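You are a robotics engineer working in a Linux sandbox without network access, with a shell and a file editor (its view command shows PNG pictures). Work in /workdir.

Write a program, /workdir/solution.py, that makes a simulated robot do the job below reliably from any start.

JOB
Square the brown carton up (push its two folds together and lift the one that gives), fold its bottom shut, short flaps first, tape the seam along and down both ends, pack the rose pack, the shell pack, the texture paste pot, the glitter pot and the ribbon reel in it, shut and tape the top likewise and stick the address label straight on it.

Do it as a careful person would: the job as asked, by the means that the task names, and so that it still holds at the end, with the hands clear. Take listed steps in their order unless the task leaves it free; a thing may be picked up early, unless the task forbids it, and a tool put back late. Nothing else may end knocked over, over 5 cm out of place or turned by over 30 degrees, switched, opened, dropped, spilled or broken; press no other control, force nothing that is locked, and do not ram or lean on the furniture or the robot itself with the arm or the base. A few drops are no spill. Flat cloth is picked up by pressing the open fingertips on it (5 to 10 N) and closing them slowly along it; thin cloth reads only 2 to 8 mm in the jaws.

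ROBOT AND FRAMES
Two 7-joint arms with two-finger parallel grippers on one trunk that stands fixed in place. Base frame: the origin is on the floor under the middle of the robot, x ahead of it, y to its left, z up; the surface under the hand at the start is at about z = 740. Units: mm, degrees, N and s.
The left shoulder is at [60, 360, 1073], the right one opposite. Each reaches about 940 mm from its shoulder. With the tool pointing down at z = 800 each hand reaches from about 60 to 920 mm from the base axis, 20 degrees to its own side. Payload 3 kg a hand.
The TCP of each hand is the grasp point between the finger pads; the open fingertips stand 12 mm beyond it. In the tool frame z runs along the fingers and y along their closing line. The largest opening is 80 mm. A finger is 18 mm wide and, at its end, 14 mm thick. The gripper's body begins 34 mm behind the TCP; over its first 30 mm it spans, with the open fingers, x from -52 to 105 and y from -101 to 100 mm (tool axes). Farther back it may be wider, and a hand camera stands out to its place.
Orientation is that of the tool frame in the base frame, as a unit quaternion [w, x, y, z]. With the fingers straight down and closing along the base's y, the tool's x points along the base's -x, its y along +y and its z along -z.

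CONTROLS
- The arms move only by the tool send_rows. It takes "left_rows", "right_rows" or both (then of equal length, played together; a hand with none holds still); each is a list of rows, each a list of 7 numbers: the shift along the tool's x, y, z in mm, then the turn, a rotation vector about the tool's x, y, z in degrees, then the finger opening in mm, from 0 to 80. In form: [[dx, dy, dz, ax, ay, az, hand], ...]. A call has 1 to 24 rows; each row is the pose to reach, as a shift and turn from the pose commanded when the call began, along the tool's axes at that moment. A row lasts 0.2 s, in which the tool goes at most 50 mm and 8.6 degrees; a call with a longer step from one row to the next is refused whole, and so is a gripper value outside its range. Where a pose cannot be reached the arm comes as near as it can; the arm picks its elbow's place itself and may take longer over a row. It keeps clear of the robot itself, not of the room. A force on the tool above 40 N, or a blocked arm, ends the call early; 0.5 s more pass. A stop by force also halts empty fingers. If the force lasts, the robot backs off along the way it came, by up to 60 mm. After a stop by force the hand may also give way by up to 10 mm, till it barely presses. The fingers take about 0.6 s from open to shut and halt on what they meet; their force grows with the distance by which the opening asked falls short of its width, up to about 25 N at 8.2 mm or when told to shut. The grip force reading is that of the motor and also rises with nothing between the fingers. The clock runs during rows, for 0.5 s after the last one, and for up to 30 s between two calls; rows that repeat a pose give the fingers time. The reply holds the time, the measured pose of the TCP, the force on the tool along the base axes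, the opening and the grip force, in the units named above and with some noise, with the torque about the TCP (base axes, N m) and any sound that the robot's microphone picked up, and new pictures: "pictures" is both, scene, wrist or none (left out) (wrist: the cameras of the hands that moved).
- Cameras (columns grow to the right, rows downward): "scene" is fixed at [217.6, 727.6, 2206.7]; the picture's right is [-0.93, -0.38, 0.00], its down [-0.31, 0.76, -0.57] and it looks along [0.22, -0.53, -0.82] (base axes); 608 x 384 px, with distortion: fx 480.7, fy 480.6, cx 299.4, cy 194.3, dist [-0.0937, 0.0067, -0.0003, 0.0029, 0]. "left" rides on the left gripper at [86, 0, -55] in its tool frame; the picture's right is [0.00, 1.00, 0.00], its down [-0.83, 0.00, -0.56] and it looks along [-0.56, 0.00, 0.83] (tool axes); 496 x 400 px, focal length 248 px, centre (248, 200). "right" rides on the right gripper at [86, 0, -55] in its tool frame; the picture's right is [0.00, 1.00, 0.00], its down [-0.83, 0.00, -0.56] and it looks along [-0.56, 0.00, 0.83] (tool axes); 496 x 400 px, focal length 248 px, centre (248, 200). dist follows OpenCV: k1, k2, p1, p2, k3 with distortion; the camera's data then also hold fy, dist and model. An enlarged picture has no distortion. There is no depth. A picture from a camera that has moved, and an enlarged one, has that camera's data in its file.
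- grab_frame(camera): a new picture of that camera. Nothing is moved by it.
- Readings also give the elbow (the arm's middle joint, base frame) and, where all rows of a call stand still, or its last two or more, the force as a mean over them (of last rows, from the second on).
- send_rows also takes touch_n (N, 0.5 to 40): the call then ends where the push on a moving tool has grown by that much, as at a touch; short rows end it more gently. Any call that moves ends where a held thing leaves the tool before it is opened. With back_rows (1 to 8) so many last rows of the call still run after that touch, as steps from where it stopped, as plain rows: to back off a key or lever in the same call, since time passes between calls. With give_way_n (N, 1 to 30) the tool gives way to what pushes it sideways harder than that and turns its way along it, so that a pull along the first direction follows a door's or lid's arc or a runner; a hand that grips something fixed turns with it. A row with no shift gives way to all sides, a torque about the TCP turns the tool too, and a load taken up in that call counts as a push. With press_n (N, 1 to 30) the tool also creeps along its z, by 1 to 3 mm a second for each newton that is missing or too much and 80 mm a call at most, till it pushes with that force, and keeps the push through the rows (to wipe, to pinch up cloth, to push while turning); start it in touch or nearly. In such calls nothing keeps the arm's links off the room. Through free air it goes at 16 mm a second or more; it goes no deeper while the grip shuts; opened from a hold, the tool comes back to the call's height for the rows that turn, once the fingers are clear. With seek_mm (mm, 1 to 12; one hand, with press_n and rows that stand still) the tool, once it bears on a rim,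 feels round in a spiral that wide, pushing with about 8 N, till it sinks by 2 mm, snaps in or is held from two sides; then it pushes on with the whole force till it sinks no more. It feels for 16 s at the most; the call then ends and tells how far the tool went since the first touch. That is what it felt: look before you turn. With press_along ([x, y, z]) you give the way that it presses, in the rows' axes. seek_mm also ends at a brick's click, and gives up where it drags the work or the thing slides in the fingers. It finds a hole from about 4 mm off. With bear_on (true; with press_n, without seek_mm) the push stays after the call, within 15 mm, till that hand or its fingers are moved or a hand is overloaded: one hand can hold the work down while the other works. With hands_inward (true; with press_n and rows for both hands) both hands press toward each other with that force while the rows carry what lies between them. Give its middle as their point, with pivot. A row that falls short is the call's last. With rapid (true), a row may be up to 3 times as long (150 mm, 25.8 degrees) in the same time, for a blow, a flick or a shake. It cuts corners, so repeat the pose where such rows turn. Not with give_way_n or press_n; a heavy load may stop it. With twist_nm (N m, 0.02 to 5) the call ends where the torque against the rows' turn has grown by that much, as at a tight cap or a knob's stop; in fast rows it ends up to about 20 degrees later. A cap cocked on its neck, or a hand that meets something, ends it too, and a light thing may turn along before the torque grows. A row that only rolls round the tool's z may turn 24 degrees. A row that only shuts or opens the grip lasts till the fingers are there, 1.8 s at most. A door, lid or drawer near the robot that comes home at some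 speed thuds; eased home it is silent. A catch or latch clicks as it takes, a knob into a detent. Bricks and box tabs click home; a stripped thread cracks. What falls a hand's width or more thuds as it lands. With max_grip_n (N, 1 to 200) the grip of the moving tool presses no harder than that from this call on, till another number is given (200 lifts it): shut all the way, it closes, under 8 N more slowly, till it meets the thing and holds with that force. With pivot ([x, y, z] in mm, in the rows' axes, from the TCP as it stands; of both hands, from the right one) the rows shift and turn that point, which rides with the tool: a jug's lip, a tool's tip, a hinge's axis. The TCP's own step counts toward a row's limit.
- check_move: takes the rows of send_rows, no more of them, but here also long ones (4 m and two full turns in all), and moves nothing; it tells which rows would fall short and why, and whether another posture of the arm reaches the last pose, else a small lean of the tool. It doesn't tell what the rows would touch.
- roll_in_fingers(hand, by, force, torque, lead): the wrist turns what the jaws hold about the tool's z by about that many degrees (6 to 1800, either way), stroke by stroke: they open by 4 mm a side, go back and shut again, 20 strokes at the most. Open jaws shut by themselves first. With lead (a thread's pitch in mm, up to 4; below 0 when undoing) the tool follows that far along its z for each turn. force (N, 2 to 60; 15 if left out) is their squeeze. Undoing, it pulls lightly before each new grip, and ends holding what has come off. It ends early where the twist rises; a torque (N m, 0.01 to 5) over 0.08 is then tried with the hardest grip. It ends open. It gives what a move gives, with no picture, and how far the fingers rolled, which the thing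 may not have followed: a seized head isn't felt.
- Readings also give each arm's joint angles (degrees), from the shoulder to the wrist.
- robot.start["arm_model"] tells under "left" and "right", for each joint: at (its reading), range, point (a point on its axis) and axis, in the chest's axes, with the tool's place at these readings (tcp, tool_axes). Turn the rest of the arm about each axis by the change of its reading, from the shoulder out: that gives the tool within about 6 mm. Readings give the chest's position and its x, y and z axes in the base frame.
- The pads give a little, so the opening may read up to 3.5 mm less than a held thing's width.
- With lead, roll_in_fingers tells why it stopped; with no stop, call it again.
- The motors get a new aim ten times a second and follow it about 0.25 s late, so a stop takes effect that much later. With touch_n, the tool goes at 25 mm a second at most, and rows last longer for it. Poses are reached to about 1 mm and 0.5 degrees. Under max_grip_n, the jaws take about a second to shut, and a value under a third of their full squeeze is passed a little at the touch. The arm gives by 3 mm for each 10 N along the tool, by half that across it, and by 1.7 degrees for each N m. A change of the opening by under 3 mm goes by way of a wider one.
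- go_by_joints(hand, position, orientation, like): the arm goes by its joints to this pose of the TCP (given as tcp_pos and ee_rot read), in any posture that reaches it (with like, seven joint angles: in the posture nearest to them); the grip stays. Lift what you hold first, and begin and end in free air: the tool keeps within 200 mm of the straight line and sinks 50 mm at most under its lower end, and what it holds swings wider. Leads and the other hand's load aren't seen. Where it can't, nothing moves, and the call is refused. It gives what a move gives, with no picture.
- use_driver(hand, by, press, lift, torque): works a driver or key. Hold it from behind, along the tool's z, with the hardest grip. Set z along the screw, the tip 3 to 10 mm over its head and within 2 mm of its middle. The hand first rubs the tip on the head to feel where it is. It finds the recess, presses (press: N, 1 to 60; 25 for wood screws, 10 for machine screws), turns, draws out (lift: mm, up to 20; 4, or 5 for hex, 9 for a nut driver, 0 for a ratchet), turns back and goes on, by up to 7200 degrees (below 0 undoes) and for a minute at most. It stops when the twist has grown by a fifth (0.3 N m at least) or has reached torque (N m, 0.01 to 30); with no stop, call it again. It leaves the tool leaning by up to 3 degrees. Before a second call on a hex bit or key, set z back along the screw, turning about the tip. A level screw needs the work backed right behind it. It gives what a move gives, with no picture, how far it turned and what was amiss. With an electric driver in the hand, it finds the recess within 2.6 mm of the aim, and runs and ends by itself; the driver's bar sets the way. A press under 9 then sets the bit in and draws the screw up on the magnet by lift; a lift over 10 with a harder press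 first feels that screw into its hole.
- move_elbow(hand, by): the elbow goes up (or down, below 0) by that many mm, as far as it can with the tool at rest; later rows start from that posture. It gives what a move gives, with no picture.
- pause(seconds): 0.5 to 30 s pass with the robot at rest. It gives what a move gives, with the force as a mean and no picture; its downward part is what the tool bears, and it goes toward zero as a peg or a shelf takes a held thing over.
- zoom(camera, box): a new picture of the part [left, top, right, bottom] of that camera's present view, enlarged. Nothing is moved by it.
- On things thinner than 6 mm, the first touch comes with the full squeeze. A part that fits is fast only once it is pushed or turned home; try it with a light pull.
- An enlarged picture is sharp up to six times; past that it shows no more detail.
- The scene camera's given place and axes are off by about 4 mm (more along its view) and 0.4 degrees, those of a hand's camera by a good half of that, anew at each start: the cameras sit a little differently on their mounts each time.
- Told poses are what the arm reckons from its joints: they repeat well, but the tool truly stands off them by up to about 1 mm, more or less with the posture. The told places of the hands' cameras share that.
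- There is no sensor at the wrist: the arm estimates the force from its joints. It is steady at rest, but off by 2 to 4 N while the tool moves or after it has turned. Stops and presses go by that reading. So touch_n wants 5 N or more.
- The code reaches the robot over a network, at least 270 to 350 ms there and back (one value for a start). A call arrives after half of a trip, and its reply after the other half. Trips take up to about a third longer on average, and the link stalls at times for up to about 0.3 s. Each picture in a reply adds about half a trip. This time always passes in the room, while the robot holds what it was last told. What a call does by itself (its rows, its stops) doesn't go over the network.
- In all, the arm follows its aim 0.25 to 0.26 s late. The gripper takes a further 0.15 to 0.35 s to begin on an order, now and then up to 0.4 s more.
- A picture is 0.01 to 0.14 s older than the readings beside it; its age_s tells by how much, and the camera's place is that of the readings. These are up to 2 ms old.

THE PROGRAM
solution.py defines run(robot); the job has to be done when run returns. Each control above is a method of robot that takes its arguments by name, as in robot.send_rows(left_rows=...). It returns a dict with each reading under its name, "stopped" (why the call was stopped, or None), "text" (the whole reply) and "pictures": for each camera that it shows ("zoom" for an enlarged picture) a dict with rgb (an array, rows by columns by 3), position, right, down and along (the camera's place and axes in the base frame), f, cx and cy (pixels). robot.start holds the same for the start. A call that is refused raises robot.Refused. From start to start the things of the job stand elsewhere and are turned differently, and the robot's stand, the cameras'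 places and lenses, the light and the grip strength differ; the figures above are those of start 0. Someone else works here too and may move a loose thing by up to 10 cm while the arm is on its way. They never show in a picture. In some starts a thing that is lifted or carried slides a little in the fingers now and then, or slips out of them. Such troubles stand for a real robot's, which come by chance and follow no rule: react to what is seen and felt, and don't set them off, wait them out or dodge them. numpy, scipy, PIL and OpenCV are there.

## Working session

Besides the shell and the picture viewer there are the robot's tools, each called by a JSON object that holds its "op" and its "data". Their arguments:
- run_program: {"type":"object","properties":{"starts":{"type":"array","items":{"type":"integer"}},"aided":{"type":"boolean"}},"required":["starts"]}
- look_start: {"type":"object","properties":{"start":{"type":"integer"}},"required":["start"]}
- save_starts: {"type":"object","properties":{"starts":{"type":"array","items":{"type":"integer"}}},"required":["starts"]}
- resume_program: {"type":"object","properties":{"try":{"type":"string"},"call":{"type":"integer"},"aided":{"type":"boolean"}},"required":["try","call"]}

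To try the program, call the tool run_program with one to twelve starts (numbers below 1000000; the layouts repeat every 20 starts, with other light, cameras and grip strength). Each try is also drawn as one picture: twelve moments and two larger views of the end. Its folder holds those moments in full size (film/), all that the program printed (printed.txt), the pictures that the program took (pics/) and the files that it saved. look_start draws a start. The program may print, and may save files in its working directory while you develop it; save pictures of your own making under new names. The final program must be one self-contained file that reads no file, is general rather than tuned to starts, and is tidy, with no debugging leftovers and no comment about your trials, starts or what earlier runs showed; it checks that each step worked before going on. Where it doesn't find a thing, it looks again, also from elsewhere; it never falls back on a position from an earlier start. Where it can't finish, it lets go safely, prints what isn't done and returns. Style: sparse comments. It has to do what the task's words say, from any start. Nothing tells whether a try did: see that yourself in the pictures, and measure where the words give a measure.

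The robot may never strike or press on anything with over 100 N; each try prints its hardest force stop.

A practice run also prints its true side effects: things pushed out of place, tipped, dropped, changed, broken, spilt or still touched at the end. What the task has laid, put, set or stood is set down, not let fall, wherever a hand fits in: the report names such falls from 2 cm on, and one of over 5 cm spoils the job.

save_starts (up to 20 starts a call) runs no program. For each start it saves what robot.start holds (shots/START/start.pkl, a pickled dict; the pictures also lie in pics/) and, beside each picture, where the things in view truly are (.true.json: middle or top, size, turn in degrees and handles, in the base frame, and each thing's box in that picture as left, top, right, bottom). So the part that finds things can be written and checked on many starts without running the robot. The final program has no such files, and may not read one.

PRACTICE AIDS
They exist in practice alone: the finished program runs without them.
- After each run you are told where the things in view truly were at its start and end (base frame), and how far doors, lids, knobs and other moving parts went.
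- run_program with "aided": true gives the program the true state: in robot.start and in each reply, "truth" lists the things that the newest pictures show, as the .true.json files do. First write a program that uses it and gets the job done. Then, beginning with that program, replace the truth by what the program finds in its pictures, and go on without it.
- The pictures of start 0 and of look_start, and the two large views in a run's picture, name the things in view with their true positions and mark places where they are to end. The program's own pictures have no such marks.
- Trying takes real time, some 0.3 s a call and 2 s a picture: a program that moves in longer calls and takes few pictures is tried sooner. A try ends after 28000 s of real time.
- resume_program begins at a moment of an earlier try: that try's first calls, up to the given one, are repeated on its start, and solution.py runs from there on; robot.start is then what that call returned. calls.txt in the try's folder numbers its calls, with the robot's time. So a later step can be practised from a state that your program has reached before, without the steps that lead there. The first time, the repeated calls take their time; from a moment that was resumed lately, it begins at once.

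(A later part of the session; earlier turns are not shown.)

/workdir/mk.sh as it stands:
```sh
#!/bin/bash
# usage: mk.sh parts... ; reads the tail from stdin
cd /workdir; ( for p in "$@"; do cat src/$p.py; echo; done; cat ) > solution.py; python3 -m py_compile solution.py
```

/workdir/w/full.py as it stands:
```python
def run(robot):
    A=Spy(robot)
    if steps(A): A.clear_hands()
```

View /workdir/w/b.png

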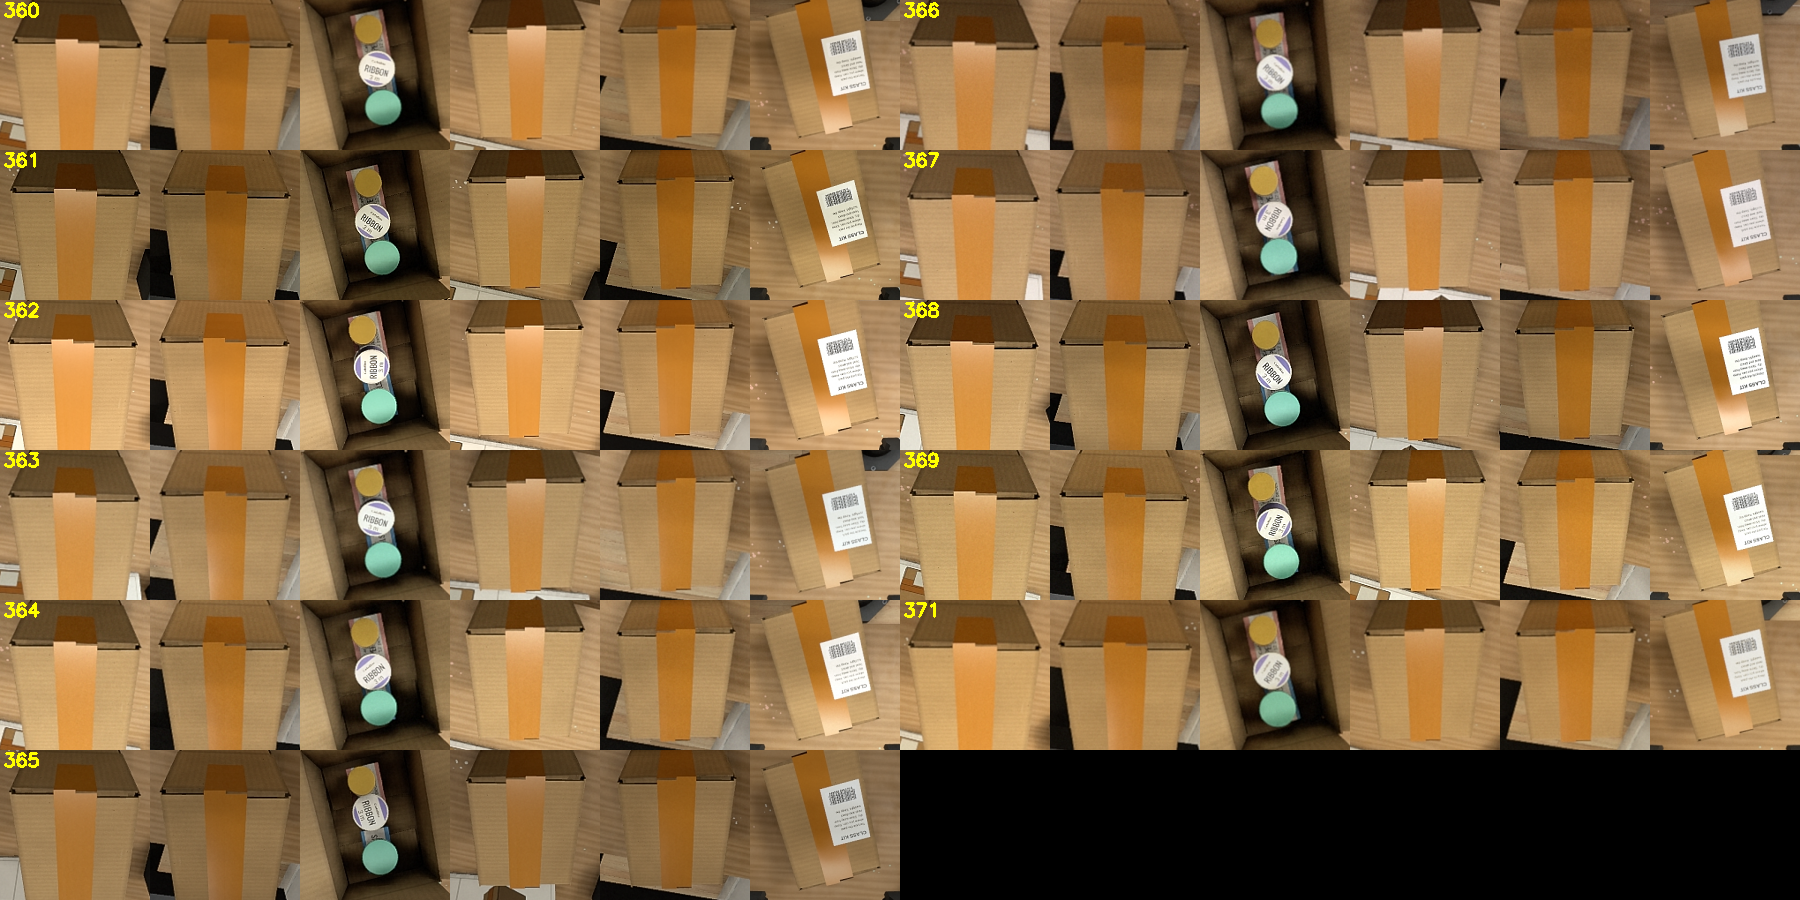

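```bash
cd /workdir; cp solution.py w/final_d.py; ./mk.sh core kin see job dbg spy < w/full.py; cat sum.sh
```

```text
#!/bin/bash
# usage: sum.sh n  (last n runs)
cd /workdir; for d in $(ls runs | tail -$1); do echo "## $d $(grep '^==' runs/$d/log.txt | tail -1)"; grep -B1 "note:" runs/$d/log.txt | grep -v '^--' | sed 's/##.*//' | cut -c1-150; grep "FAILED\|in hand" runs/$d/log.txt | sed 's/np.float64//g; s/\(\.[0-9]\)[0-9]*/\1/g' | cut -c1-200; done
```

{"op": "run_program", "data": {"starts": [372,373,374,375,376,377,378,379,383,386,390], "aided": true}}

```text
start 372: the program ran to its end; ended at 1089 s after 439 calls; force stops 0; side effects: rose pack was let fall 2 cm into its place; shell pack was let fall 2 cm into its place; picture: runs/107_start372/film.png
truly, at the start (base frame, mm): brown carton middle [680.0, -123.0, 742.0], turned -98.0 degrees; rose pack middle [557.0, 225.0, 761.0], turned -104.0 degrees; brown carton inside top [636.0, -117.0, 813.0], turned -98.0 degrees; shell pack middle [528.0, 108.0, 759.0], turned -104.0 degrees; texture paste pot middle [649.0, 222.0, 766.0], turned -104.0 degrees; glitter pot middle [630.0, 144.0, 765.0], turned -104.0 degrees; ribbon reel middle [610.0, 67.0, 759.0], turned -104.0 degrees; address label middle [789.0, 167.0, 815.0], turned -85.0 degrees; brown carton back bottom flap middle [575.0, -250.0, 751.0], turned to 0.0 degrees (shut 90.0, open 0.0); order board middle [586.0, 155.0, 743.0], turned -104.0 degrees; brown carton front bottom flap middle [595.0, -111.0, 742.0], turned to 0.0 degrees (shut 90.0, open 0.0); brown carton left bottom flap middle [603.0, -82.0, 748.0], turned to 0.0 degrees (shut 90.0, open 0.0); brown carton right bottom flap middle [574.0, -280.0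, 744.0], turned to -0.0 degrees (shut 90.0, open 0.0); brown carton back wall middle [660.0, -262.0, 751.0], turned to 178.0 degrees (shut 90.0, open 0.0); brown carton left wall middle [684.0, -94.0, 748.0], turned to 2.0 degrees (shut 90.0, open 0.0); brown carton right wall middle [656.0, -292.0, 744.0], turned to 2.0 degrees (shut 90.0, open 0.0)
truly, at the end (base frame, mm): brown carton middle [572.0, -261.0, 792.0], turned -167.0 degrees; address label middle [545.0, -159.0, 845.0], turned -77.0 degrees; brown carton right top flap middle [489.0, -206.0, 839.0], turned to 89.9 degrees (shut 90.0, open 0.0); brown carton front top flap middle [564.0, -227.0, 843.0], turned to 90.2 degrees (shut 90.0, open 0.0); brown carton right wall middle [454.0, -215.0, 792.0], turned to 88.2 degrees (shut 90.0, open 0.0)
truly, parts that move: brown carton back bottom flap turns from 90 (shut) to 0 (open) degrees: 0 at the start, -1.5 to 90.3 on the way, 90 at the end; brown carton front bottom flap turns from 90 (shut) to 0 (open) degrees: 0 at the start, 0 to 90.3 on the way, 90 at the end; brown carton left bottom flap turns from 90 (shut) to 0 (open) degrees: 0 at the start, 0 to 112.8 on the way, 89.7 at the end; brown carton right bottom flap turns from 90 (shut) to 0 (open) degrees: -0 at the start, -0 to 113.8 on the way, 89.7 at the end; brown carton back wall turns from 90 (shut) to 0 (open) degrees: 178 at the start, 45 to 178 on the way, 91.8 at the end; brown carton left wall turns from 90 (shut) to 0 (open) degrees: 2 at the start, 2 to 135 on the way, 88.2 at the end; brown carton right wall turns from 90 (shut) to 0 (open) degrees: 2 at the start, 2 to 135 on the way, 88.2 at the end; brown carton back top flap turns from 90 (shut) to 0 (open) degrees: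 0 at the start, -97 to 90.3 on the way, 90.2 at the end

start 373: the program ran to its end; ended at 998 s after 408 calls; force stops 0; side effects: rose pack was let fall 2 cm into its place; picture: runs/107_start373/film.png
truly, at the start (base frame, mm): brown carton middle [640.0, -146.0, 742.0], turned -98.0 degrees; rose pack middle [623.0, 144.0, 761.0], turned 97.0 degrees; brown carton inside top [595.0, -140.0, 813.0], turned -98.0 degrees; shell pack middle [609.0, 263.0, 759.0], turned 97.0 degrees; texture paste pot middle [536.0, 114.0, 766.0], turned 97.0 degrees; glitter pot middle [527.0, 193.0, 765.0], turned 97.0 degrees; ribbon reel middle [517.0, 273.0, 759.0], turned 97.0 degrees; address label middle [723.0, 138.0, 815.0], turned -83.0 degrees; brown carton left bottom flap middle [562.0, -105.0, 748.0], turned to 0.0 degrees (shut 90.0, open 0.0); brown carton front bottom flap middle [554.0, -134.0, 742.0], turned to 0.0 degrees (shut 90.0, open 0.0); brown carton back bottom flap middle [535.0, -273.0, 751.0], turned to 0.0 degrees (shut 90.0, open 0.0); order board middle [571.0, 199.0, 743.0], turned 97.0 degrees; brown carton right bottom flap middle [534.0, -303.0, 744.0], turned to -0.0 degrees (shut 90.0, open 0.0); brown carton left wall middle [644.0, -116.0, 748.0], turned to 2.0 degrees (shut 90.0, open 0.0); brown carton back wall middle [620.0, -284.0, 751.0], turned to 178.0 degrees (shut 90.0, open 0.0); brown carton right wall middle [616.0, -315.0, 744.0], turned to 2.0 degrees (shut 90.0, open 0.0)
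truly, at the end (base frame, mm): brown carton middle [571.0, -261.0, 792.0], turned -166.0 degrees; address label middle [542.0, -161.0, 845.0], turned -76.0 degrees; brown carton right top flap middle [487.0, -206.0, 839.0], turned to 89.9 degrees (shut 90.0, open 0.0); brown carton front top flap middle [563.0, -226.0, 843.0], turned to 90.2 degrees (shut 90.0, open 0.0); order board middle [572.0, 199.0, 743.0], turned 97.0 degrees; brown carton right wall middle [453.0, -216.0, 792.0], turned to 87.9 degrees (shut 90.0, open 0.0)
truly, parts that move: brown carton left bottom flap turns from 90 (shut) to 0 (open) degrees: 0 at the start, 0 to 113.6 on the way, 89.7 at the end; brown carton front bottom flap turns from 90 (shut) to 0 (open) degrees: 0 at the start, -0.9 to 90.3 on the way, 90 at the end; brown carton back bottom flap turns from 90 (shut) to 0 (open) degrees: 0 at the start, -1.6 to 90.3 on the way, 90 at the end; brown carton right bottom flap turns from 90 (shut) to 0 (open) degrees: -0 at the start, -0 to 113.4 on the way, 89.7 at the end; brown carton left wall turns from 90 (shut) to 0 (open) degrees: 2 at the start, 2 to 135 on the way, 87.9 at the end; brown carton back wall turns from 90 (shut) to 0 (open) degrees: 178 at the start, 45 to 178 on the way, 92.1 at the end; brown carton right wall turns from 90 (shut) to 0 (open) degrees: 2 at the start, 2 to 135 on the way, 87.9 at the end; brown carton back top flap turns from 90 (shut) to 0 (open) degrees: 0 at the start, -98 to 90.3 on the way, 90.2 at the end

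start 374: the program ran to its end; ended at 1138 s after 459 calls; force stops 0; side effects: none; picture: runs/107_start374/film.png
truly, at the start (base frame, mm): rose pack middle [505.0, 277.0, 761.0], turned 84.0 degrees; brown carton inside top [617.0, -85.0, 813.0], turned 170.0 degrees; shell pack middle [518.0, 396.0, 759.0], turned 84.0 degrees; texture paste pot middle [414.0, 266.0, 766.0], turned 84.0 degrees; glitter pot middle [422.0, 346.0, 765.0], turned 84.0 degrees; ribbon reel middle [430.0, 425.0, 759.0], turned 84.0 degrees; address label middle [600.0, 134.0, 815.0], turned -88.0 degrees; order board middle [467.0, 341.0, 743.0], turned 84.0 degrees; brown carton left wall middle [638.0, -134.0, 748.0], turned to 2.0 degrees (shut 90.0, open 0.0); brown carton left top flap middle [624.0, -215.0, 748.0], turned to 0.0 degrees (shut 90.0, open 0.0); brown carton front top flap middle [594.0, -214.0, 742.0], turned to 0.0 degrees (shut 90.0, open 0.0); brown carton left bottom flap middle [653.0, -53.0, 748.0], turned to 0.0 degrees (shut 90.0, open 0.0); brown carton back wall middle [471.0, -104.0, 751.0], turned to 178.0 degrees (shut 90.0, open 0.0); brown carton front bottom flap middle [624.0, -44.0, 742.0], turned to 0.0 degrees (shut 90.0, open 0.0); brown carton back top flap middle [456.0, -189.0, 751.0], turned to 0.0 degrees (shut 90.0, open 0.0); brown carton back bottom flap middle [486.0, -19.0, 751.0], turned to 0.0 degrees (shut 90.0, open 0.0)
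truly, at the end (base frame, mm): brown carton middle [561.0, -271.0, 792.0], turned -166.0 degrees; address label middle [531.0, -171.0, 845.0], turned -75.0 degrees; order board middle [467.0, 341.0, 743.0], turned 84.0 degrees; teal tape gun middle [586.0, -512.0, 769.0], turned -3.0 degrees; brown carton right top flap middle [476.0, -217.0, 839.0], turned to 89.9 degrees (shut 90.0, open 0.0); brown carton front top flap middle [552.0, -236.0, 843.0], turned to 90.2 degrees (shut 90.0, open 0.0); brown carton right wall middle [442.0, -227.0, 792.0], turned to 88.2 degrees (shut 90.0, open 0.0)
truly, parts that move: brown carton left wall turns from 90 (shut) to 0 (open) degrees: 2 at the start, 2 to 135 on the way, 88.2 at the end; brown carton left top flap turns from 90 (shut) to 0 (open) degrees: 0 at the start, -0.9 to 110.5 on the way, 89.9 at the end; brown carton front top flap turns from 90 (shut) to 0 (open) degrees: 0 at the start, -98.1 to 90.3 on the way, 90.2 at the end; brown carton left bottom flap turns from 90 (shut) to 0 (open) degrees: 0 at the start, 0 to 112.6 on the way, 89.7 at the end; brown carton back wall turns from 90 (shut) to 0 (open) degrees: 178 at the start, 45 to 178 on the way, 91.8 at the end; brown carton front bottom flap turns from 90 (shut) to 0 (open) degrees: 0 at the start, -0.3 to 90.3 on the way, 90 at the end; brown carton back top flap turns from 90 (shut) to 0 (open) degrees: 0 at the start, -97.4 to 90.3 on the way, 90.3 at the end; brown carton back bottom flap turns from 90 (shut) to 0 (open) degrees: 0 at the start, -1.5 to 90.3 on the way, 90 at the end

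start 375: the program ran to its end; ended at 1101 s after 445 calls; force stops 0; side effects: none; picture: runs/107_start375/film.png
truly, at the start (base frame, mm): rose pack middle [358.0, 129.0, 761.0], turned -74.0 degrees; brown carton inside top [563.0, -240.0, 813.0], turned 174.0 degrees; shell pack middle [392.0, 14.0, 759.0], turned -74.0 degrees; texture paste pot middle [439.0, 174.0, 766.0], turned -74.0 degrees; glitter pot middle [461.0, 97.0, 765.0], turned -74.0 degrees; ribbon reel middle [484.0, 20.0, 759.0], turned -74.0 degrees; address label middle [643.0, 65.0, 815.0], turned -110.0 degrees; label feeder middle [679.0, 52.0, 777.0], turned -110.0 degrees; brown carton left wall middle [588.0, -288.0, 748.0], turned to 2.0 degrees (shut 90.0, open 0.0); brown carton back wall middle [419.0, -269.0, 751.0], turned to 178.0 degrees (shut 90.0, open 0.0); brown carton left bottom flap middle [597.0, -206.0, 748.0], turned to 0.0 degrees (shut 90.0, open 0.0); brown carton front bottom flap middle [568.0, -199.0, 742.0], turned to 0.0 degrees (shut 90.0, open 0.0); brown carton back bottom flap middle [429.0, -184.0, 751.0], turned to 0.0 degrees (shut 90.0, open 0.0); brown carton left top flap middle [579.0, -370.0, 748.0], turned to 0.0 degrees (shut 90.0, open 0.0); brown carton front top flap middle [549.0, -370.0, 742.0], turned to 0.0 degrees (shut 90.0, open 0.0); brown carton back top flap middle [410.0, -355.0, 751.0], turned to 0.0 degrees (shut 90.0, open 0.0)
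truly, at the end (base frame, mm): brown carton middle [555.0, -320.0, 792.0], turned -167.0 degrees; address label middle [525.0, -221.0, 845.0], turned -77.0 degrees; brown carton right top flap middle [471.0, -264.0, 839.0], turned to 89.9 degrees (shut 90.0, open 0.0); teal tape gun middle [504.0, -636.0, 769.0], turned 6.0 degrees; brown carton front top flap middle [547.0, -285.0, 843.0], turned to 90.2 degrees (shut 90.0, open 0.0); brown carton right wall middle [437.0, -273.0, 792.0], turned to 87.5 degrees (shut 90.0, open 0.0); brown carton back top flap middle [525.0, -216.0, 843.0], turned to 90.2 degrees (shut 90.0, open 0.0); brown carton left top flap middle [601.0, -237.0, 839.0], turned to 89.9 degrees (shut 90.0, open 0.0)
truly, parts that move: brown carton left wall turns from 90 (shut) to 0 (open) degrees: 2 at the start, 2 to 135 on the way, 87.5 at the end; brown carton back wall turns from 90 (shut) to 0 (open) degrees: 178 at the start, 45 to 178 on the way, 92.5 at the end; brown carton left bottom flap turns from 90 (shut) to 0 (open) degrees: 0 at the start, 0 to 114.6 on the way, 89.7 at the end; brown carton front bottom flap turns from 90 (shut) to 0 (open) degrees: 0 at the start, -0.8 to 90.3 on the way, 90 at the end; brown carton back bottom flap turns from 90 (shut) to 0 (open) degrees: 0 at the start, -1.5 to 90.3 on the way, 90 at the end; brown carton left top flap turns from 90 (shut) to 0 (open) degrees: 0 at the start, -0.6 to 110.4 on the way, 89.9 at the end; brown carton front top flap turns from 90 (shut) to 0 (open) degrees: 0 at the start, -97.8 to 90.3 on the way, 90.2 at the end; brown carton back top flap turns from 90 (shut) to 0 (open) degrees: 0 at the start, -97.9 to 90.3 on the way, 90.2 at the end

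start 376: the program ran to its end; ended at 1055 s after 417 calls; force stops 0; side effects: shell pack was let fall 2 cm into its place; picture: runs/107_start376/film.png
truly, at the start (base frame, mm): rose pack middle [544.0, 139.0, 761.0], turned 65.0 degrees; brown carton inside top [544.0, -278.0, 813.0], turned -17.0 degrees; shell pack middle [594.0, 248.0, 759.0], turned 65.0 degrees; texture paste pot middle [454.0, 158.0, 766.0], turned 65.0 degrees; glitter pot middle [487.0, 231.0, 765.0], turned 65.0 degrees; ribbon reel middle [520.0, 303.0, 759.0], turned 66.0 degrees; address label middle [714.0, 90.0, 815.0], turned -82.0 degrees; order board middle [528.0, 212.0, 743.0], turned 65.0 degrees; brown carton back wall middle [690.0, -275.0, 751.0], turned to 178.0 degrees (shut 90.0, open 0.0); label feeder middle [751.0, 95.0, 777.0], turned -82.0 degrees; brown carton back bottom flap middle [666.0, -358.0, 751.0], turned to 0.0 degrees (shut 90.0, open 0.0); brown carton back top flap middle [715.0, -192.0, 751.0], turned to 0.0 degrees (shut 90.0, open 0.0); brown carton left wall middle [528.0, -226.0, 748.0], turned to 2.0 degrees (shut 90.0, open 0.0); brown carton front bottom flap middle [532.0, -318.0, 742.0], turned to 0.0 degrees (shut 90.0, open 0.0); brown carton left bottom flap middle [504.0, -305.0, 748.0], turned to 0.0 degrees (shut 90.0, open 0.0); brown carton right top flap middle [743.0, -205.0, 744.0], turned to -0.0 degrees (shut 90.0, open 0.0)
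truly, at the end (base frame, mm): brown carton middle [567.0, -265.0, 792.0], turned -165.0 degrees; address label middle [536.0, -167.0, 845.0], turned -75.0 degrees; brown carton right top flap middle [482.0, -212.0, 839.0], turned to 89.9 degrees (shut 90.0, open 0.0); brown carton front top flap middle [558.0, -230.0, 843.0], turned to 90.2 degrees (shut 90.0, open 0.0); brown carton right wall middle [448.0, -222.0, 792.0], turned to 87.8 degrees (shut 90.0, open 0.0)
truly, parts that move: brown carton back wall turns from 90 (shut) to 0 (open) degrees: 178 at the start, 45 to 178 on the way, 92.2 at the end; brown carton back bottom flap turns from 90 (shut) to 0 (open) degrees: 0 at the start, -1.5 to 90.3 on the way, 90 at the end; brown carton back top flap turns from 90 (shut) to 0 (open) degrees: 0 at the start, -97.4 to 90.3 on the way, 90.2 at the end; brown carton left wall turns from 90 (shut) to 0 (open) degrees: 2 at the start, 2 to 135 on the way, 87.8 at the end; brown carton front bottom flap turns from 90 (shut) to 0 (open) degrees: 0 at the start, -0.2 to 90.4 on the way, 90 at the end; brown carton left bottom flap turns from 90 (shut) to 0 (open) degrees: 0 at the start, 0 to 112.3 on the way, 89.7 at the end; brown carton right top flap turns from 90 (shut) to 0 (open) degrees: -0 at the start, -0 to 109.5 on the way, 89.9 at the end; brown carton front top flap turns from 90 (shut) to 0 (open) degrees: 0 at the start, -97.6 to 90.4 on the way, 90.2 at the end

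start 377: the program ran to its end; ended at 1074 s after 438 calls; force stops 0; side effects: none; picture: runs/107_start377/film.png
truly, at the start (base frame, mm): brown carton middle [600.0, -227.0, 742.0], turned -76.0 degrees; rose pack middle [470.0, 167.0, 761.0], turned -91.0 degrees; brown carton inside top [557.0, -238.0, 813.0], turned -76.0 degrees; shell pack middle [468.0, 47.0, 759.0], turned -91.0 degrees; texture paste pot middle [560.0, 186.0, 766.0], turned -91.0 degrees; glitter pot middle [559.0, 106.0, 765.0], turned -91.0 degrees; ribbon reel middle [558.0, 26.0, 759.0], turned -91.0 degrees; address label middle [692.0, 56.0, 815.0], turned -108.0 degrees; brown carton left wall middle [593.0, -198.0, 748.0], turned to 2.0 degrees (shut 90.0, open 0.0); brown carton back wall middle [634.0, -363.0, 751.0], turned to 178.0 degrees (shut 90.0, open 0.0); brown carton left bottom flap middle [513.0, -218.0, 748.0], turned to 0.0 degrees (shut 90.0, open 0.0); brown carton front bottom flap middle [517.0, -248.0, 742.0], turned to 0.0 degrees (shut 90.0, open 0.0); brown carton back bottom flap middle [550.0, -384.0, 751.0], turned to 0.0 degrees (shut 90.0, open 0.0); brown carton left top flap middle [673.0, -179.0, 748.0], turned to 0.0 degrees (shut 90.0, open 0.0); brown carton front top flap middle [684.0, -207.0, 742.0], turned to 0.0 degrees (shut 90.0, open 0.0); brown carton back top flap middle [718.0, -343.0, 751.0], turned to 0.0 degrees (shut 90.0, open 0.0)
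truly, at the end (base frame, mm): brown carton middle [517.0, -150.0, 792.0], turned 12.0 degrees; address label middle [530.0, -187.0, 845.0], turned -78.0 degrees; brown carton left top flap middle [470.0, -232.0, 839.0], turned to 89.9 degrees (shut 90.0, open 0.0); brown carton back top flap middle [546.0, -254.0, 843.0], turned to 90.0 degrees (shut 90.0, open 0.0); teal tape gun middle [599.0, -556.0, 769.0], turned 7.0 degrees; brown carton back wall middle [554.0, -289.0, 792.0], turned to 92.5 degrees (shut 90.0, open 0.0); brown carton left wall middle [436.0, -242.0, 792.0], turned to 87.5 degrees (shut 90.0, open 0.0); brown carton front top flap middle [525.0, -185.0, 843.0], turned to 90.3 degrees (shut 90.0, open 0.0)
truly, parts that move: brown carton left wall turns from 90 (shut) to 0 (open) degrees: 2 at the start, 2 to 135 on the way, 87.5 at the end; brown carton back wall turns from 90 (shut) to 0 (open) degrees: 178 at the start, 45 to 178 on the way, 92.5 at the end; brown carton left bottom flap turns from 90 (shut) to 0 (open) degrees: 0 at the start, 0 to 113.2 on the way, 89.7 at the end; brown carton front bottom flap turns from 90 (shut) to 0 (open) degrees: 0 at the start, -1.5 to 90.3 on the way, 90 at the end; brown carton back bottom flap turns from 90 (shut) to 0 (open) degrees: 0 at the start, -0.6 to 90.3 on the way, 90 at the end; brown carton left top flap turns from 90 (shut) to 0 (open) degrees: 0 at the start, 0 to 110.5 on the way, 89.9 at the end; brown carton front top flap turns from 90 (shut) to 0 (open) degrees: 0 at the start, -96.7 to 90.3 on the way, 90.3 at the end; brown carton back top flap turns from 90 (shut) to 0 (open) degrees: 0 at the start, -98.5 to 90.3 on the way, 90 at the end

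start 378: the program ran to its end; ended at 1152 s after 476 calls; force stops 0; side effects: rose pack was let fall 3 cm into its place; shell pack was let fall 3 cm into its place; picture: runs/107_start378/film.png
truly, at the start (base frame, mm): brown carton middle [730.0, -287.0, 742.0], turned -120.0 degrees; rose pack middle [643.0, 4.0, 761.0], turned 88.0 degrees; brown carton inside top [691.0, -265.0, 813.0], turned -120.0 degrees; shell pack middle [648.0, 124.0, 759.0], turned 88.0 degrees; texture paste pot middle [553.0, -12.0, 766.0], turned 88.0 degrees; glitter pot middle [556.0, 68.0, 765.0], turned 88.0 degrees; ribbon reel middle [559.0, 148.0, 759.0], turned 88.0 degrees; address label middle [756.0, -2.0, 815.0], turned -62.0 degrees; brown carton back bottom flap middle [586.0, -366.0, 751.0], turned to 0.0 degrees (shut 90.0, open 0.0); brown carton right bottom flap middle [574.0, -394.0, 744.0], turned to -0.0 degrees (shut 90.0, open 0.0); brown carton front bottom flap middle [655.0, -244.0, 742.0], turned to 0.0 degrees (shut 90.0, open 0.0); brown carton left bottom flap middle [673.0, -220.0, 748.0], turned to 0.0 degrees (shut 90.0, open 0.0); order board middle [601.0, 66.0, 743.0], turned 88.0 degrees; brown carton back wall middle [661.0, -409.0, 751.0], turned to 178.0 degrees (shut 90.0, open 0.0); brown carton right wall middle [646.0, -435.0, 744.0], turned to 2.0 degrees (shut 90.0, open 0.0); brown carton left wall middle [745.0, -261.0, 748.0], turned to 2.0 degrees (shut 90.0, open 0.0)
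truly, at the end (base frame, mm): brown carton middle [616.0, -334.0, 792.0], turned -168.0 degrees; address label middle [596.0, -231.0, 845.0], turned -78.0 degrees; brown carton right top flap middle [533.0, -276.0, 839.0], turned to 89.9 degrees (shut 90.0, open 0.0); brown carton front top flap middle [609.0, -299.0, 843.0], turned to 90.2 degrees (shut 90.0, open 0.0); brown carton right wall middle [499.0, -285.0, 792.0], turned to 87.6 degrees (shut 90.0, open 0.0); brown carton back top flap middle [589.0, -230.0, 843.0], turned to 90.2 degrees (shut 90.0, open 0.0)
truly, parts that move: brown carton back bottom flap turns from 90 (shut) to 0 (open) degrees: 0 at the start, -1.5 to 90.3 on the way, 90 at the end; brown carton right bottom flap turns from 90 (shut) to 0 (open) degrees: -0 at the start, -0 to 114.5 on the way, 89.7 at the end; brown carton front bottom flap turns from 90 (shut) to 0 (open) degrees: 0 at the start, -0.1 to 90.3 on the way, 90 at the end; brown carton left bottom flap turns from 90 (shut) to 0 (open) degrees: 0 at the start, 0 to 112.7 on the way, 89.7 at the end; brown carton back wall turns from 90 (shut) to 0 (open) degrees: 178 at the start, 45 to 178 on the way, 92.4 at the end; brown carton right wall turns from 90 (shut) to 0 (open) degrees: 2 at the start, 2 to 135 on the way, 87.6 at the end; brown carton left wall turns from 90 (shut) to 0 (open) degrees: 2 at the start, 2 to 135 on the way, 87.6 at the end; brown carton back top flap turns from 90 (shut) to 0 (open) degrees: 0 at the start, -96.6 to 90.3 on the way, 90.2 at the end

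start 379: the program ran to its end; ended at 307 s after 130 calls; force stops 0; side effects: ck carton back bottom is still touched; ck carton front bottom is still touched; ck gun is still touched; picture: runs/107_start379/film.png
truly, at the start (base frame, mm): brown carton middle [503.0, -135.0, 742.0], turned -112.0 degrees; rose pack middle [496.0, 225.0, 761.0], turned 105.0 degrees; brown carton inside top [462.0, -118.0, 813.0], turned -112.0 degrees; shell pack middle [465.0, 341.0, 759.0], turned 105.0 degrees; texture paste pot middle [414.0, 183.0, 766.0], turned 105.0 degrees; glitter pot middle [393.0, 260.0, 765.0], turned 105.0 degrees; ribbon reel middle [373.0, 338.0, 759.0], turned 105.0 degrees; address label middle [597.0, 108.0, 815.0], turned -88.0 degrees; order board middle [437.0, 272.0, 743.0], turned 105.0 degrees; label feeder middle [635.0, 110.0, 777.0], turned -88.0 degrees; brown carton left wall middle [514.0, -107.0, 748.0], turned to 2.0 degrees (shut 90.0, open 0.0); brown carton back wall middle [450.0, -264.0, 751.0], turned to 178.0 degrees (shut 90.0, open 0.0); brown carton left top flap middle [591.0, -138.0, 748.0], turned to 0.0 degrees (shut 90.0, open 0.0); brown carton front top flap middle [583.0, -168.0, 742.0], turned to 0.0 degrees (shut 90.0, open 0.0); brown carton back top flap middle [529.0, -297.0, 751.0], turned to 0.0 degrees (shut 90.0, open 0.0); brown carton left bottom flap middle [438.0, -75.0, 748.0], turned to 0.0 degrees (shut 90.0, open 0.0)
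truly, at the end (base frame, mm): brown carton middle [555.0, -291.0, 861.0], turned 11.0 degrees; rose pack middle [496.0, 225.0, 761.0], turned 105.0 degrees; brown carton inside top [542.0, -220.0, 906.0], turned 11.0 degrees; shell pack middle [465.0, 341.0, 759.0], turned 105.0 degrees; texture paste pot middle [414.0, 183.0, 766.0], turned 105.0 degrees; glitter pot middle [393.0, 260.0, 765.0], turned 105.0 degrees; ribbon reel middle [373.0, 338.0, 759.0], turned 105.0 degrees; address label middle [597.0, 108.0, 815.0], turned -88.0 degrees; brown carton left bottom flap middle [479.0, -233.0, 908.0], turned to 90.0 degrees (shut 90.0, open 0.0); teal tape gun middle [637.0, -200.0, 1058.0], turned 12.0 degrees; brown carton back bottom flap middle [540.0, -184.0, 912.0], turned to 90.3 degrees (shut 90.0, open 0.0); brown carton front bottom flap middle [549.0, -256.0, 912.0], turned to 90.3 degrees (shut 90.0, open 0.0); brown carton left wall middle [444.0, -239.0, 861.0], turned to 88.1 degrees (shut 90.0, open 0.0); brown carton back wall middle [533.0, -149.0, 861.0], turned to 91.9 degrees (shut 90.0, open 0.0); brown carton right bottom flap middle [609.0, -206.0, 908.0], turned to 90.0 degrees (shut 90.0, open 0.0); brown carton left top flap middle [444.0, -239.0, 779.0], turned to 0.0 degrees (shut 90.0, open 0.0)
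truly, parts that move: brown carton left wall turns from 90 (shut) to 0 (open) degrees: 2 at the start, 2 to 135 on the way, 88.1 at the end; brown carton back wall turns from 90 (shut) to 0 (open) degrees: 178 at the start, 45 to 178 on the way, 91.9 at the end; brown carton left top flap turns from 90 (shut) to 0 (open) degrees: 0 at the start, 0 to 0 on the way, 0 at the end; brown carton front top flap turns from 90 (shut) to 0 (open) degrees: 0 at the start, -0.4 to 1.8 on the way, 1.8 at the end; brown carton back top flap turns from 90 (shut) to 0 (open) degrees: 0 at the start, 0 to 1.2 on the way, 0.4 at the end; brown carton left bottom flap turns from 90 (shut) to 0 (open) degrees: 0 at the start, 0 to 113.3 on the way, 90 at the end; brown carton right top flap turns from 90 (shut) to 0 (open) degrees: -0 at the start, -0 to -0 on the way, -0 at the end; brown carton right wall turns from 90 (shut) to 0 (open) degrees: 2 at the start, 2 to 135 on the way, 88.1 at the end

start 383: the program ran to its end; ended at 1081 s after 421 calls; force stops 0; side effects: shell pack was let fall 3 cm into its place; picture: runs/107_start383/film.png
truly, at the start (base frame, mm): brown carton middle [622.0, -297.0, 742.0], turned -95.0 degrees; rose pack middle [668.0, -13.0, 761.0], turned 109.0 degrees; brown carton inside top [578.0, -294.0, 813.0], turned -95.0 degrees; shell pack middle [629.0, 100.0, 759.0], turned 109.0 degrees; texture paste pot middle [590.0, -61.0, 766.0], turned 109.0 degrees; glitter pot middle [564.0, 14.0, 765.0], turned 109.0 degrees; ribbon reel middle [537.0, 90.0, 759.0], turned 109.0 degrees; address label middle [778.0, 11.0, 815.0], turned -103.0 degrees; order board middle [606.0, 29.0, 743.0], turned 109.0 degrees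; brown carton back bottom flap middle [524.0, -430.0, 751.0], turned to 0.0 degrees (shut 90.0, open 0.0); brown carton front bottom flap middle [536.0, -290.0, 742.0], turned to 0.0 degrees (shut 90.0, open 0.0); brown carton left bottom flap middle [542.0, -260.0, 748.0], turned to 0.0 degrees (shut 90.0, open 0.0); brown carton back wall middle [610.0, -437.0, 751.0], turned to 178.0 degrees (shut 90.0, open 0.0); brown carton right wall middle [608.0, -467.0, 744.0], turned to 2.0 degrees (shut 90.0, open 0.0); brown carton left wall middle [625.0, -267.0, 748.0], turned to 2.0 degrees (shut 90.0, open 0.0); label feeder middle [815.0, 2.0, 777.0], turned -103.0 degrees
truly, at the end (base frame, mm): brown carton middle [585.0, -375.0, 792.0], turned -170.0 degrees; address label middle [564.0, -273.0, 845.0], turned -79.0 degrees; brown carton right top flap middle [504.0, -315.0, 839.0], turned to 89.9 degrees (shut 90.0, open 0.0); brown carton front top flap middle [578.0, -340.0, 843.0], turned to 90.2 degrees (shut 90.0, open 0.0); brown carton right wall middle [469.0, -323.0, 792.0], turned to 87.8 degrees (shut 90.0, open 0.0); brown carton back top flap middle [560.0, -270.0, 843.0], turned to 90.2 degrees (shut 90.0, open 0.0); brown carton left top flap middle [634.0, -294.0, 839.0], turned to 89.9 degrees (shut 90.0, open 0.0)
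truly, parts that move: brown carton back bottom flap turns from 90 (shut) to 0 (open) degrees: 0 at the start, -1.5 to 90.3 on the way, 90 at the end; brown carton front bottom flap turns from 90 (shut) to 0 (open) degrees: 0 at the start, -0.2 to 90.3 on the way, 90 at the end; brown carton left bottom flap turns from 90 (shut) to 0 (open) degrees: 0 at the start, 0 to 113.8 on the way, 89.7 at the end; brown carton back wall turns from 90 (shut) to 0 (open) degrees: 178 at the start, 45 to 178 on the way, 92.2 at the end; brown carton right wall turns from 90 (shut) to 0 (open) degrees: 2 at the start, 2 to 135 on the way, 87.8 at the end; brown carton left wall turns from 90 (shut) to 0 (open) degrees: 2 at the start, 2 to 135 on the way, 87.8 at the end; brown carton back top flap turns from 90 (shut) to 0 (open) degrees: 0 at the start, -97.9 to 90.3 on the way, 90.2 at the end; brown carton front top flap turns from 90 (shut) to 0 (open) degrees: 0 at the start, -97.6 to 90.3 on the way, 90.2 at the end

start 386: the program ran to its end; ended at 1071 s after 431 calls; force stops 0; side effects: shell pack was let fall 3 cm into its place; picture: runs/107_start386/film.png
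truly, at the start (base frame, mm): brown carton middle [639.0, -241.0, 742.0], turned -60.0 degrees; rose pack middle [685.0, -34.0, 761.0], turned 85.0 degrees; brown carton inside top [600.0, -263.0, 813.0], turned -60.0 degrees; shell pack middle [696.0, 86.0, 759.0], turned 85.0 degrees; texture paste pot middle [594.0, -46.0, 766.0], turned 85.0 degrees; glitter pot middle [601.0, 34.0, 765.0], turned 85.0 degrees; ribbon reel middle [608.0, 114.0, 759.0], turned 85.0 degrees; address label middle [813.0, 58.0, 815.0], turned -110.0 degrees; brown carton left bottom flap middle [552.0, -256.0, 748.0], turned to 0.0 degrees (shut 90.0, open 0.0); brown carton front bottom flap middle [564.0, -284.0, 742.0], turned to 0.0 degrees (shut 90.0, open 0.0); brown carton left wall middle [624.0, -215.0, 748.0], turned to 2.0 degrees (shut 90.0, open 0.0); order board middle [646.0, 30.0, 743.0], turned 85.0 degrees; brown carton back bottom flap middle [633.0, -405.0, 751.0], turned to 0.0 degrees (shut 90.0, open 0.0); brown carton left top flap middle [695.0, -174.0, 748.0], turned to 0.0 degrees (shut 90.0, open 0.0); brown carton back wall middle [708.0, -362.0, 751.0], turned to 178.0 degrees (shut 90.0, open 0.0); brown carton front top flap middle [714.0, -198.0, 742.0], turned to 0.0 degrees (shut 90.0, open 0.0)
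truly, at the end (base frame, mm): brown carton middle [617.0, -353.0, 792.0], turned -171.0 degrees; address label middle [592.0, -252.0, 845.0], turned -79.0 degrees; brown carton right top flap middle [537.0, -291.0, 839.0], turned to 89.9 degrees (shut 90.0, open 0.0); brown carton front top flap middle [611.0, -317.0, 843.0], turned to 90.2 degrees (shut 90.0, open 0.0); brown carton right wall middle [502.0, -298.0, 792.0], turned to 87.6 degrees (shut 90.0, open 0.0); brown carton back top flap middle [594.0, -247.0, 843.0], turned to 90.2 degrees (shut 90.0, open 0.0)
truly, parts that move: brown carton left bottom flap turns from 90 (shut) to 0 (open) degrees: 0 at the start, 0 to 112.5 on the way, 89.7 at the end; brown carton front bottom flap turns from 90 (shut) to 0 (open) degrees: 0 at the start, -0.9 to 90.3 on the way, 90 at the end; brown carton left wall turns from 90 (shut) to 0 (open) degrees: 2 at the start, 2 to 135 on the way, 87.6 at the end; brown carton back bottom flap turns from 90 (shut) to 0 (open) degrees: 0 at the start, -2 to 90.3 on the way, 90 at the end; brown carton left top flap turns from 90 (shut) to 0 (open) degrees: 0 at the start, -0.5 to 110.5 on the way, 89.9 at the end; brown carton back wall turns from 90 (shut) to 0 (open) degrees: 178 at the start, 45 to 178 on the way, 92.4 at the end; brown carton front top flap turns from 90 (shut) to 0 (open) degrees: 0 at the start, -97.6 to 90.3 on the way, 90.2 at the end; brown carton back top flap turns from 90 (shut) to 0 (open) degrees: 0 at the start, -97.4 to 90.3 on the way, 90.2 at the end

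start 390: the program ran to its end; ended at 1040 s after 422 calls; force stops 0; side effects: none; picture: runs/107_start390/film.png
truly, at the start (base frame, mm): brown carton middle [552.0, -224.0, 742.0], turned -104.0 degrees; rose pack middle [474.0, 107.0, 761.0], turned -90.0 degrees; brown carton inside top [509.0, -214.0, 813.0], turned -104.0 degrees; shell pack middle [475.0, -13.0, 759.0], turned -90.0 degrees; texture paste pot middle [564.0, 128.0, 766.0], turned -90.0 degrees; glitter pot middle [564.0, 48.0, 765.0], turned -90.0 degrees; ribbon reel middle [565.0, -32.0, 759.0], turned -90.0 degrees; address label middle [674.0, 60.0, 815.0], turned -73.0 degrees; brown carton back top flap middle [602.0, -381.0, 751.0], turned to 0.0 degrees (shut 90.0, open 0.0); brown carton back wall middle [518.0, -360.0, 751.0], turned to 178.0 degrees (shut 90.0, open 0.0); brown carton front top flap middle [636.0, -246.0, 742.0], turned to 0.0 degrees (shut 90.0, open 0.0); brown carton left top flap middle [640.0, -215.0, 748.0], turned to 0.0 degrees (shut 90.0, open 0.0); brown carton left wall middle [560.0, -195.0, 748.0], turned to 2.0 degrees (shut 90.0, open 0.0); brown carton back bottom flap middle [434.0, -339.0, 751.0], turned to 0.0 degrees (shut 90.0, open 0.0); order board middle [519.0, 48.0, 743.0], turned -90.0 degrees; brown carton front bottom flap middle [469.0, -203.0, 742.0], turned to 0.0 degrees (shut 90.0, open 0.0)
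truly, at the end (base frame, mm): brown carton middle [576.0, -341.0, 792.0], turned -167.0 degrees; address label middle [551.0, -238.0, 845.0], turned -76.0 degrees; brown carton right top flap middle [492.0, -285.0, 839.0], turned to 89.9 degrees (shut 90.0, open 0.0); brown carton front top flap middle [568.0, -306.0, 843.0], turned to 90.2 degrees (shut 90.0, open 0.0); brown carton right wall middle [458.0, -295.0, 792.0], turned to 87.7 degrees (shut 90.0, open 0.0); brown carton back top flap middle [546.0, -237.0, 843.0], turned to 90.2 degrees (shut 90.0, open 0.0); teal tape gun middle [611.0, -586.0, 769.0], turned -4.0 degrees
truly, parts that move: brown carton back top flap turns from 90 (shut) to 0 (open) degrees: 0 at the start, -97 to 90.3 on the way, 90.2 at the end; brown carton back wall turns from 90 (shut) to 0 (open) degrees: 178 at the start, 45 to 178 on the way, 92.3 at the end; brown carton front top flap turns from 90 (shut) to 0 (open) degrees: 0 at the start, -97.8 to 90.3 on the way, 90.2 at the end; brown carton left top flap turns from 90 (shut) to 0 (open) degrees: 0 at the start, -1.2 to 110.5 on the way, 89.9 at the end; brown carton left wall turns from 90 (shut) to 0 (open) degrees: 2 at the start, 2 to 135 on the way, 87.7 at the end; brown carton back bottom flap turns from 90 (shut) to 0 (open) degrees: 0 at the start, -1.7 to 90.3 on the way, 90 at the end; brown carton front bottom flap turns from 90 (shut) to 0 (open) degrees: 0 at the start, -1.1 to 90.3 on the way, 90 at the end; brown carton left bottom flap turns from 90 (shut) to 0 (open) degrees: 0 at the start, 0 to 112.9 on the way, 89.7 at the end
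```

```bash
cd /workdir; ls; ls runs | tail -15; tail -30 runs/107_start379/log.txt; cat runs/107_start379/printed.txt
```

```text
__pycache__
ed.py
end.sh
last.sh
lay.py
lg.sh
mk.sh
mock.py
mont.py
off.py
offv.py
packmock.py
pics
proof.py
pv.sh
runs
shots
solution.py
spreads.py
src
src_old
st.sh
start0
stows.sh
sum.sh
sv
tails.py
tools.py
v.sh
w
103_start371
104_start370
105_start370
106_start370
107_start372
107_start373
107_start374
107_start375
107_start376
107_start377
107_start378
107_start379
107_start383
107_start386
107_start390
  . 108 t259 tape/use_gun/take_gun:1067 | r [533 -586 1069] F[0 0 -5] w22.0 ## r[-7 -4 -18 123 -2 61 -40]535
  . 109 t265 tape/use_gun/roll_tape:1117 | r [744 -203 1137] F[-5 7 -6] w22.0 ## r[-3 40 -3 76 85 106 64]434
  . 110 t266 tape/use_gun/roll_tape:1117 | r [744 -204 1138] F[-5 8 -6] w22.0 ## r[-3 40 -3 76 85 106 64]434
  p14 right tape/use_gun/roll_tape
    moved teal tape gun [544. -564. 769.] -> [761. -202. 1109.] 109.0 91 [955.0, 1263.0]
    in hand (np.float64(0.4566436631161872), np.float64(-2.1400239841655413)) (array([-28.5, 17.5, -1.6]), 91) grip 34.7
  . 112 t269 use_gun/roll_tape/roll:1114 | r [732 -182 1026] F[-5 7 -6] w22.0 ## r[-2 45 -2 81 83 102 53]340
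  . 113 t272 use_gun/roll_tape/roll:1114 | r [707 -187 1074] F[-4 7 -7] w22.0 ## r[-1 36 -4 89 83 103 54]387
  . 114 t275 use_gun/roll_tape/roll:1114 | r [739 -182 1138] F[-5 8 -7] w22.0 ## r[-2 38 -3 79 85 103 63]438
  p15 right tape/use_gun/roll_tape
    moved teal tape gun [761. -202. 1109.] -> [756. -180. 1109.] 117.0 91 [955.0, 1263.0]
    in hand (np.float64(0.03778540008777864), np.float64(-2.715404300172361)) (array([-28.7, 17.5, -1.4]), 91) grip 34.6
  . 116 t278 use_gun/roll_tape/roll:1114 | r [732 -182 1026] F[-4 6 -6] w22.0 ## r[0 45 -4 81 84 102 53]340
  . 117 t281 use_gun/roll_tape/roll:1114 | r [699 -187 1074] F[-5 7 -6] w22.0 ## r[-1 35 -4 91 83 103 53]385
  . 118 t283 use_gun/roll_tape/roll:1114 | r [738 -181 1137] F[-5 7 -6] w22.0 ## r[-2 38 -2 79 85 103 63]436
  p16 right tape/use_gun/roll_tape
    in hand (np.float64(0.025302582890496916), np.float64(-2.8143290406058377)) (array([-28.4, 17.6, -1.5]), 91) grip 35.3
  . 120 t286 use_gun/roll_tape/roll:1114 | r [731 -181 1026] F[-4 8 -7] w22.0 ## r[-1 45 -3 81 84 102 53]338
  . 121 t290 use_gun/roll_tape/roll:1114 | r [692 -189 1074] F[-5 7 -6] w22.0 ## r[-2 34 -3 93 83 103 52]386
  . 122 t292 use_gun/roll_tape/roll:1114 | r [738 -180 1137] F[-5 8 -6] w22.0 ## r[-1 38 -4 79 86 104 63]437
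  p17 right tape/use_gun/roll_tape
    in hand (np.float64(0.0942535783578955), np.float64(-2.8298070751293807)) (array([-28.4, 17.7, -2. ]), 91) grip 35.4
  . 124 t295 use_gun/roll_tape/roll:1114 | r [731 -182 1026] F[-5 7 -6] w22.0 ## r[-1 45 -3 81 84 102 53]340
  . 125 t299 use_gun/roll_tape/roll:1114 | r [686 -190 1074] F[0 7 -7] w22.0 heard: rip## r[-2 33 -3 94 82 102 51]389
  . 126 t303 use_gun/roll_tape/roll:1114 | r [608 -204 1100] F[-4 7 -7] w22.0 ## r[-1 18 -6 112 80 104 18]420
  . 127 t305 tape/use_gun/roll_tape:1139 | r [608 -204 1074] F[0 0 -3] w22.0 ## r[-1 21 -6 112 80 103 15]395
FAILED tape1 Stuck('the roller does not meet the flaps') tape:1078/use_gun:1096/roll_tape:1140
      true [544. -220. 861.] az 11 up 1.00 th 88 kb=90 lb=90 fb=90 
      true [544. -220. 861.] az 11 up 1.00 th 88 kb=90 lb=90 fb=90 
      true [544. -220. 861.] az 11 up 1.00 th 88 B 
```

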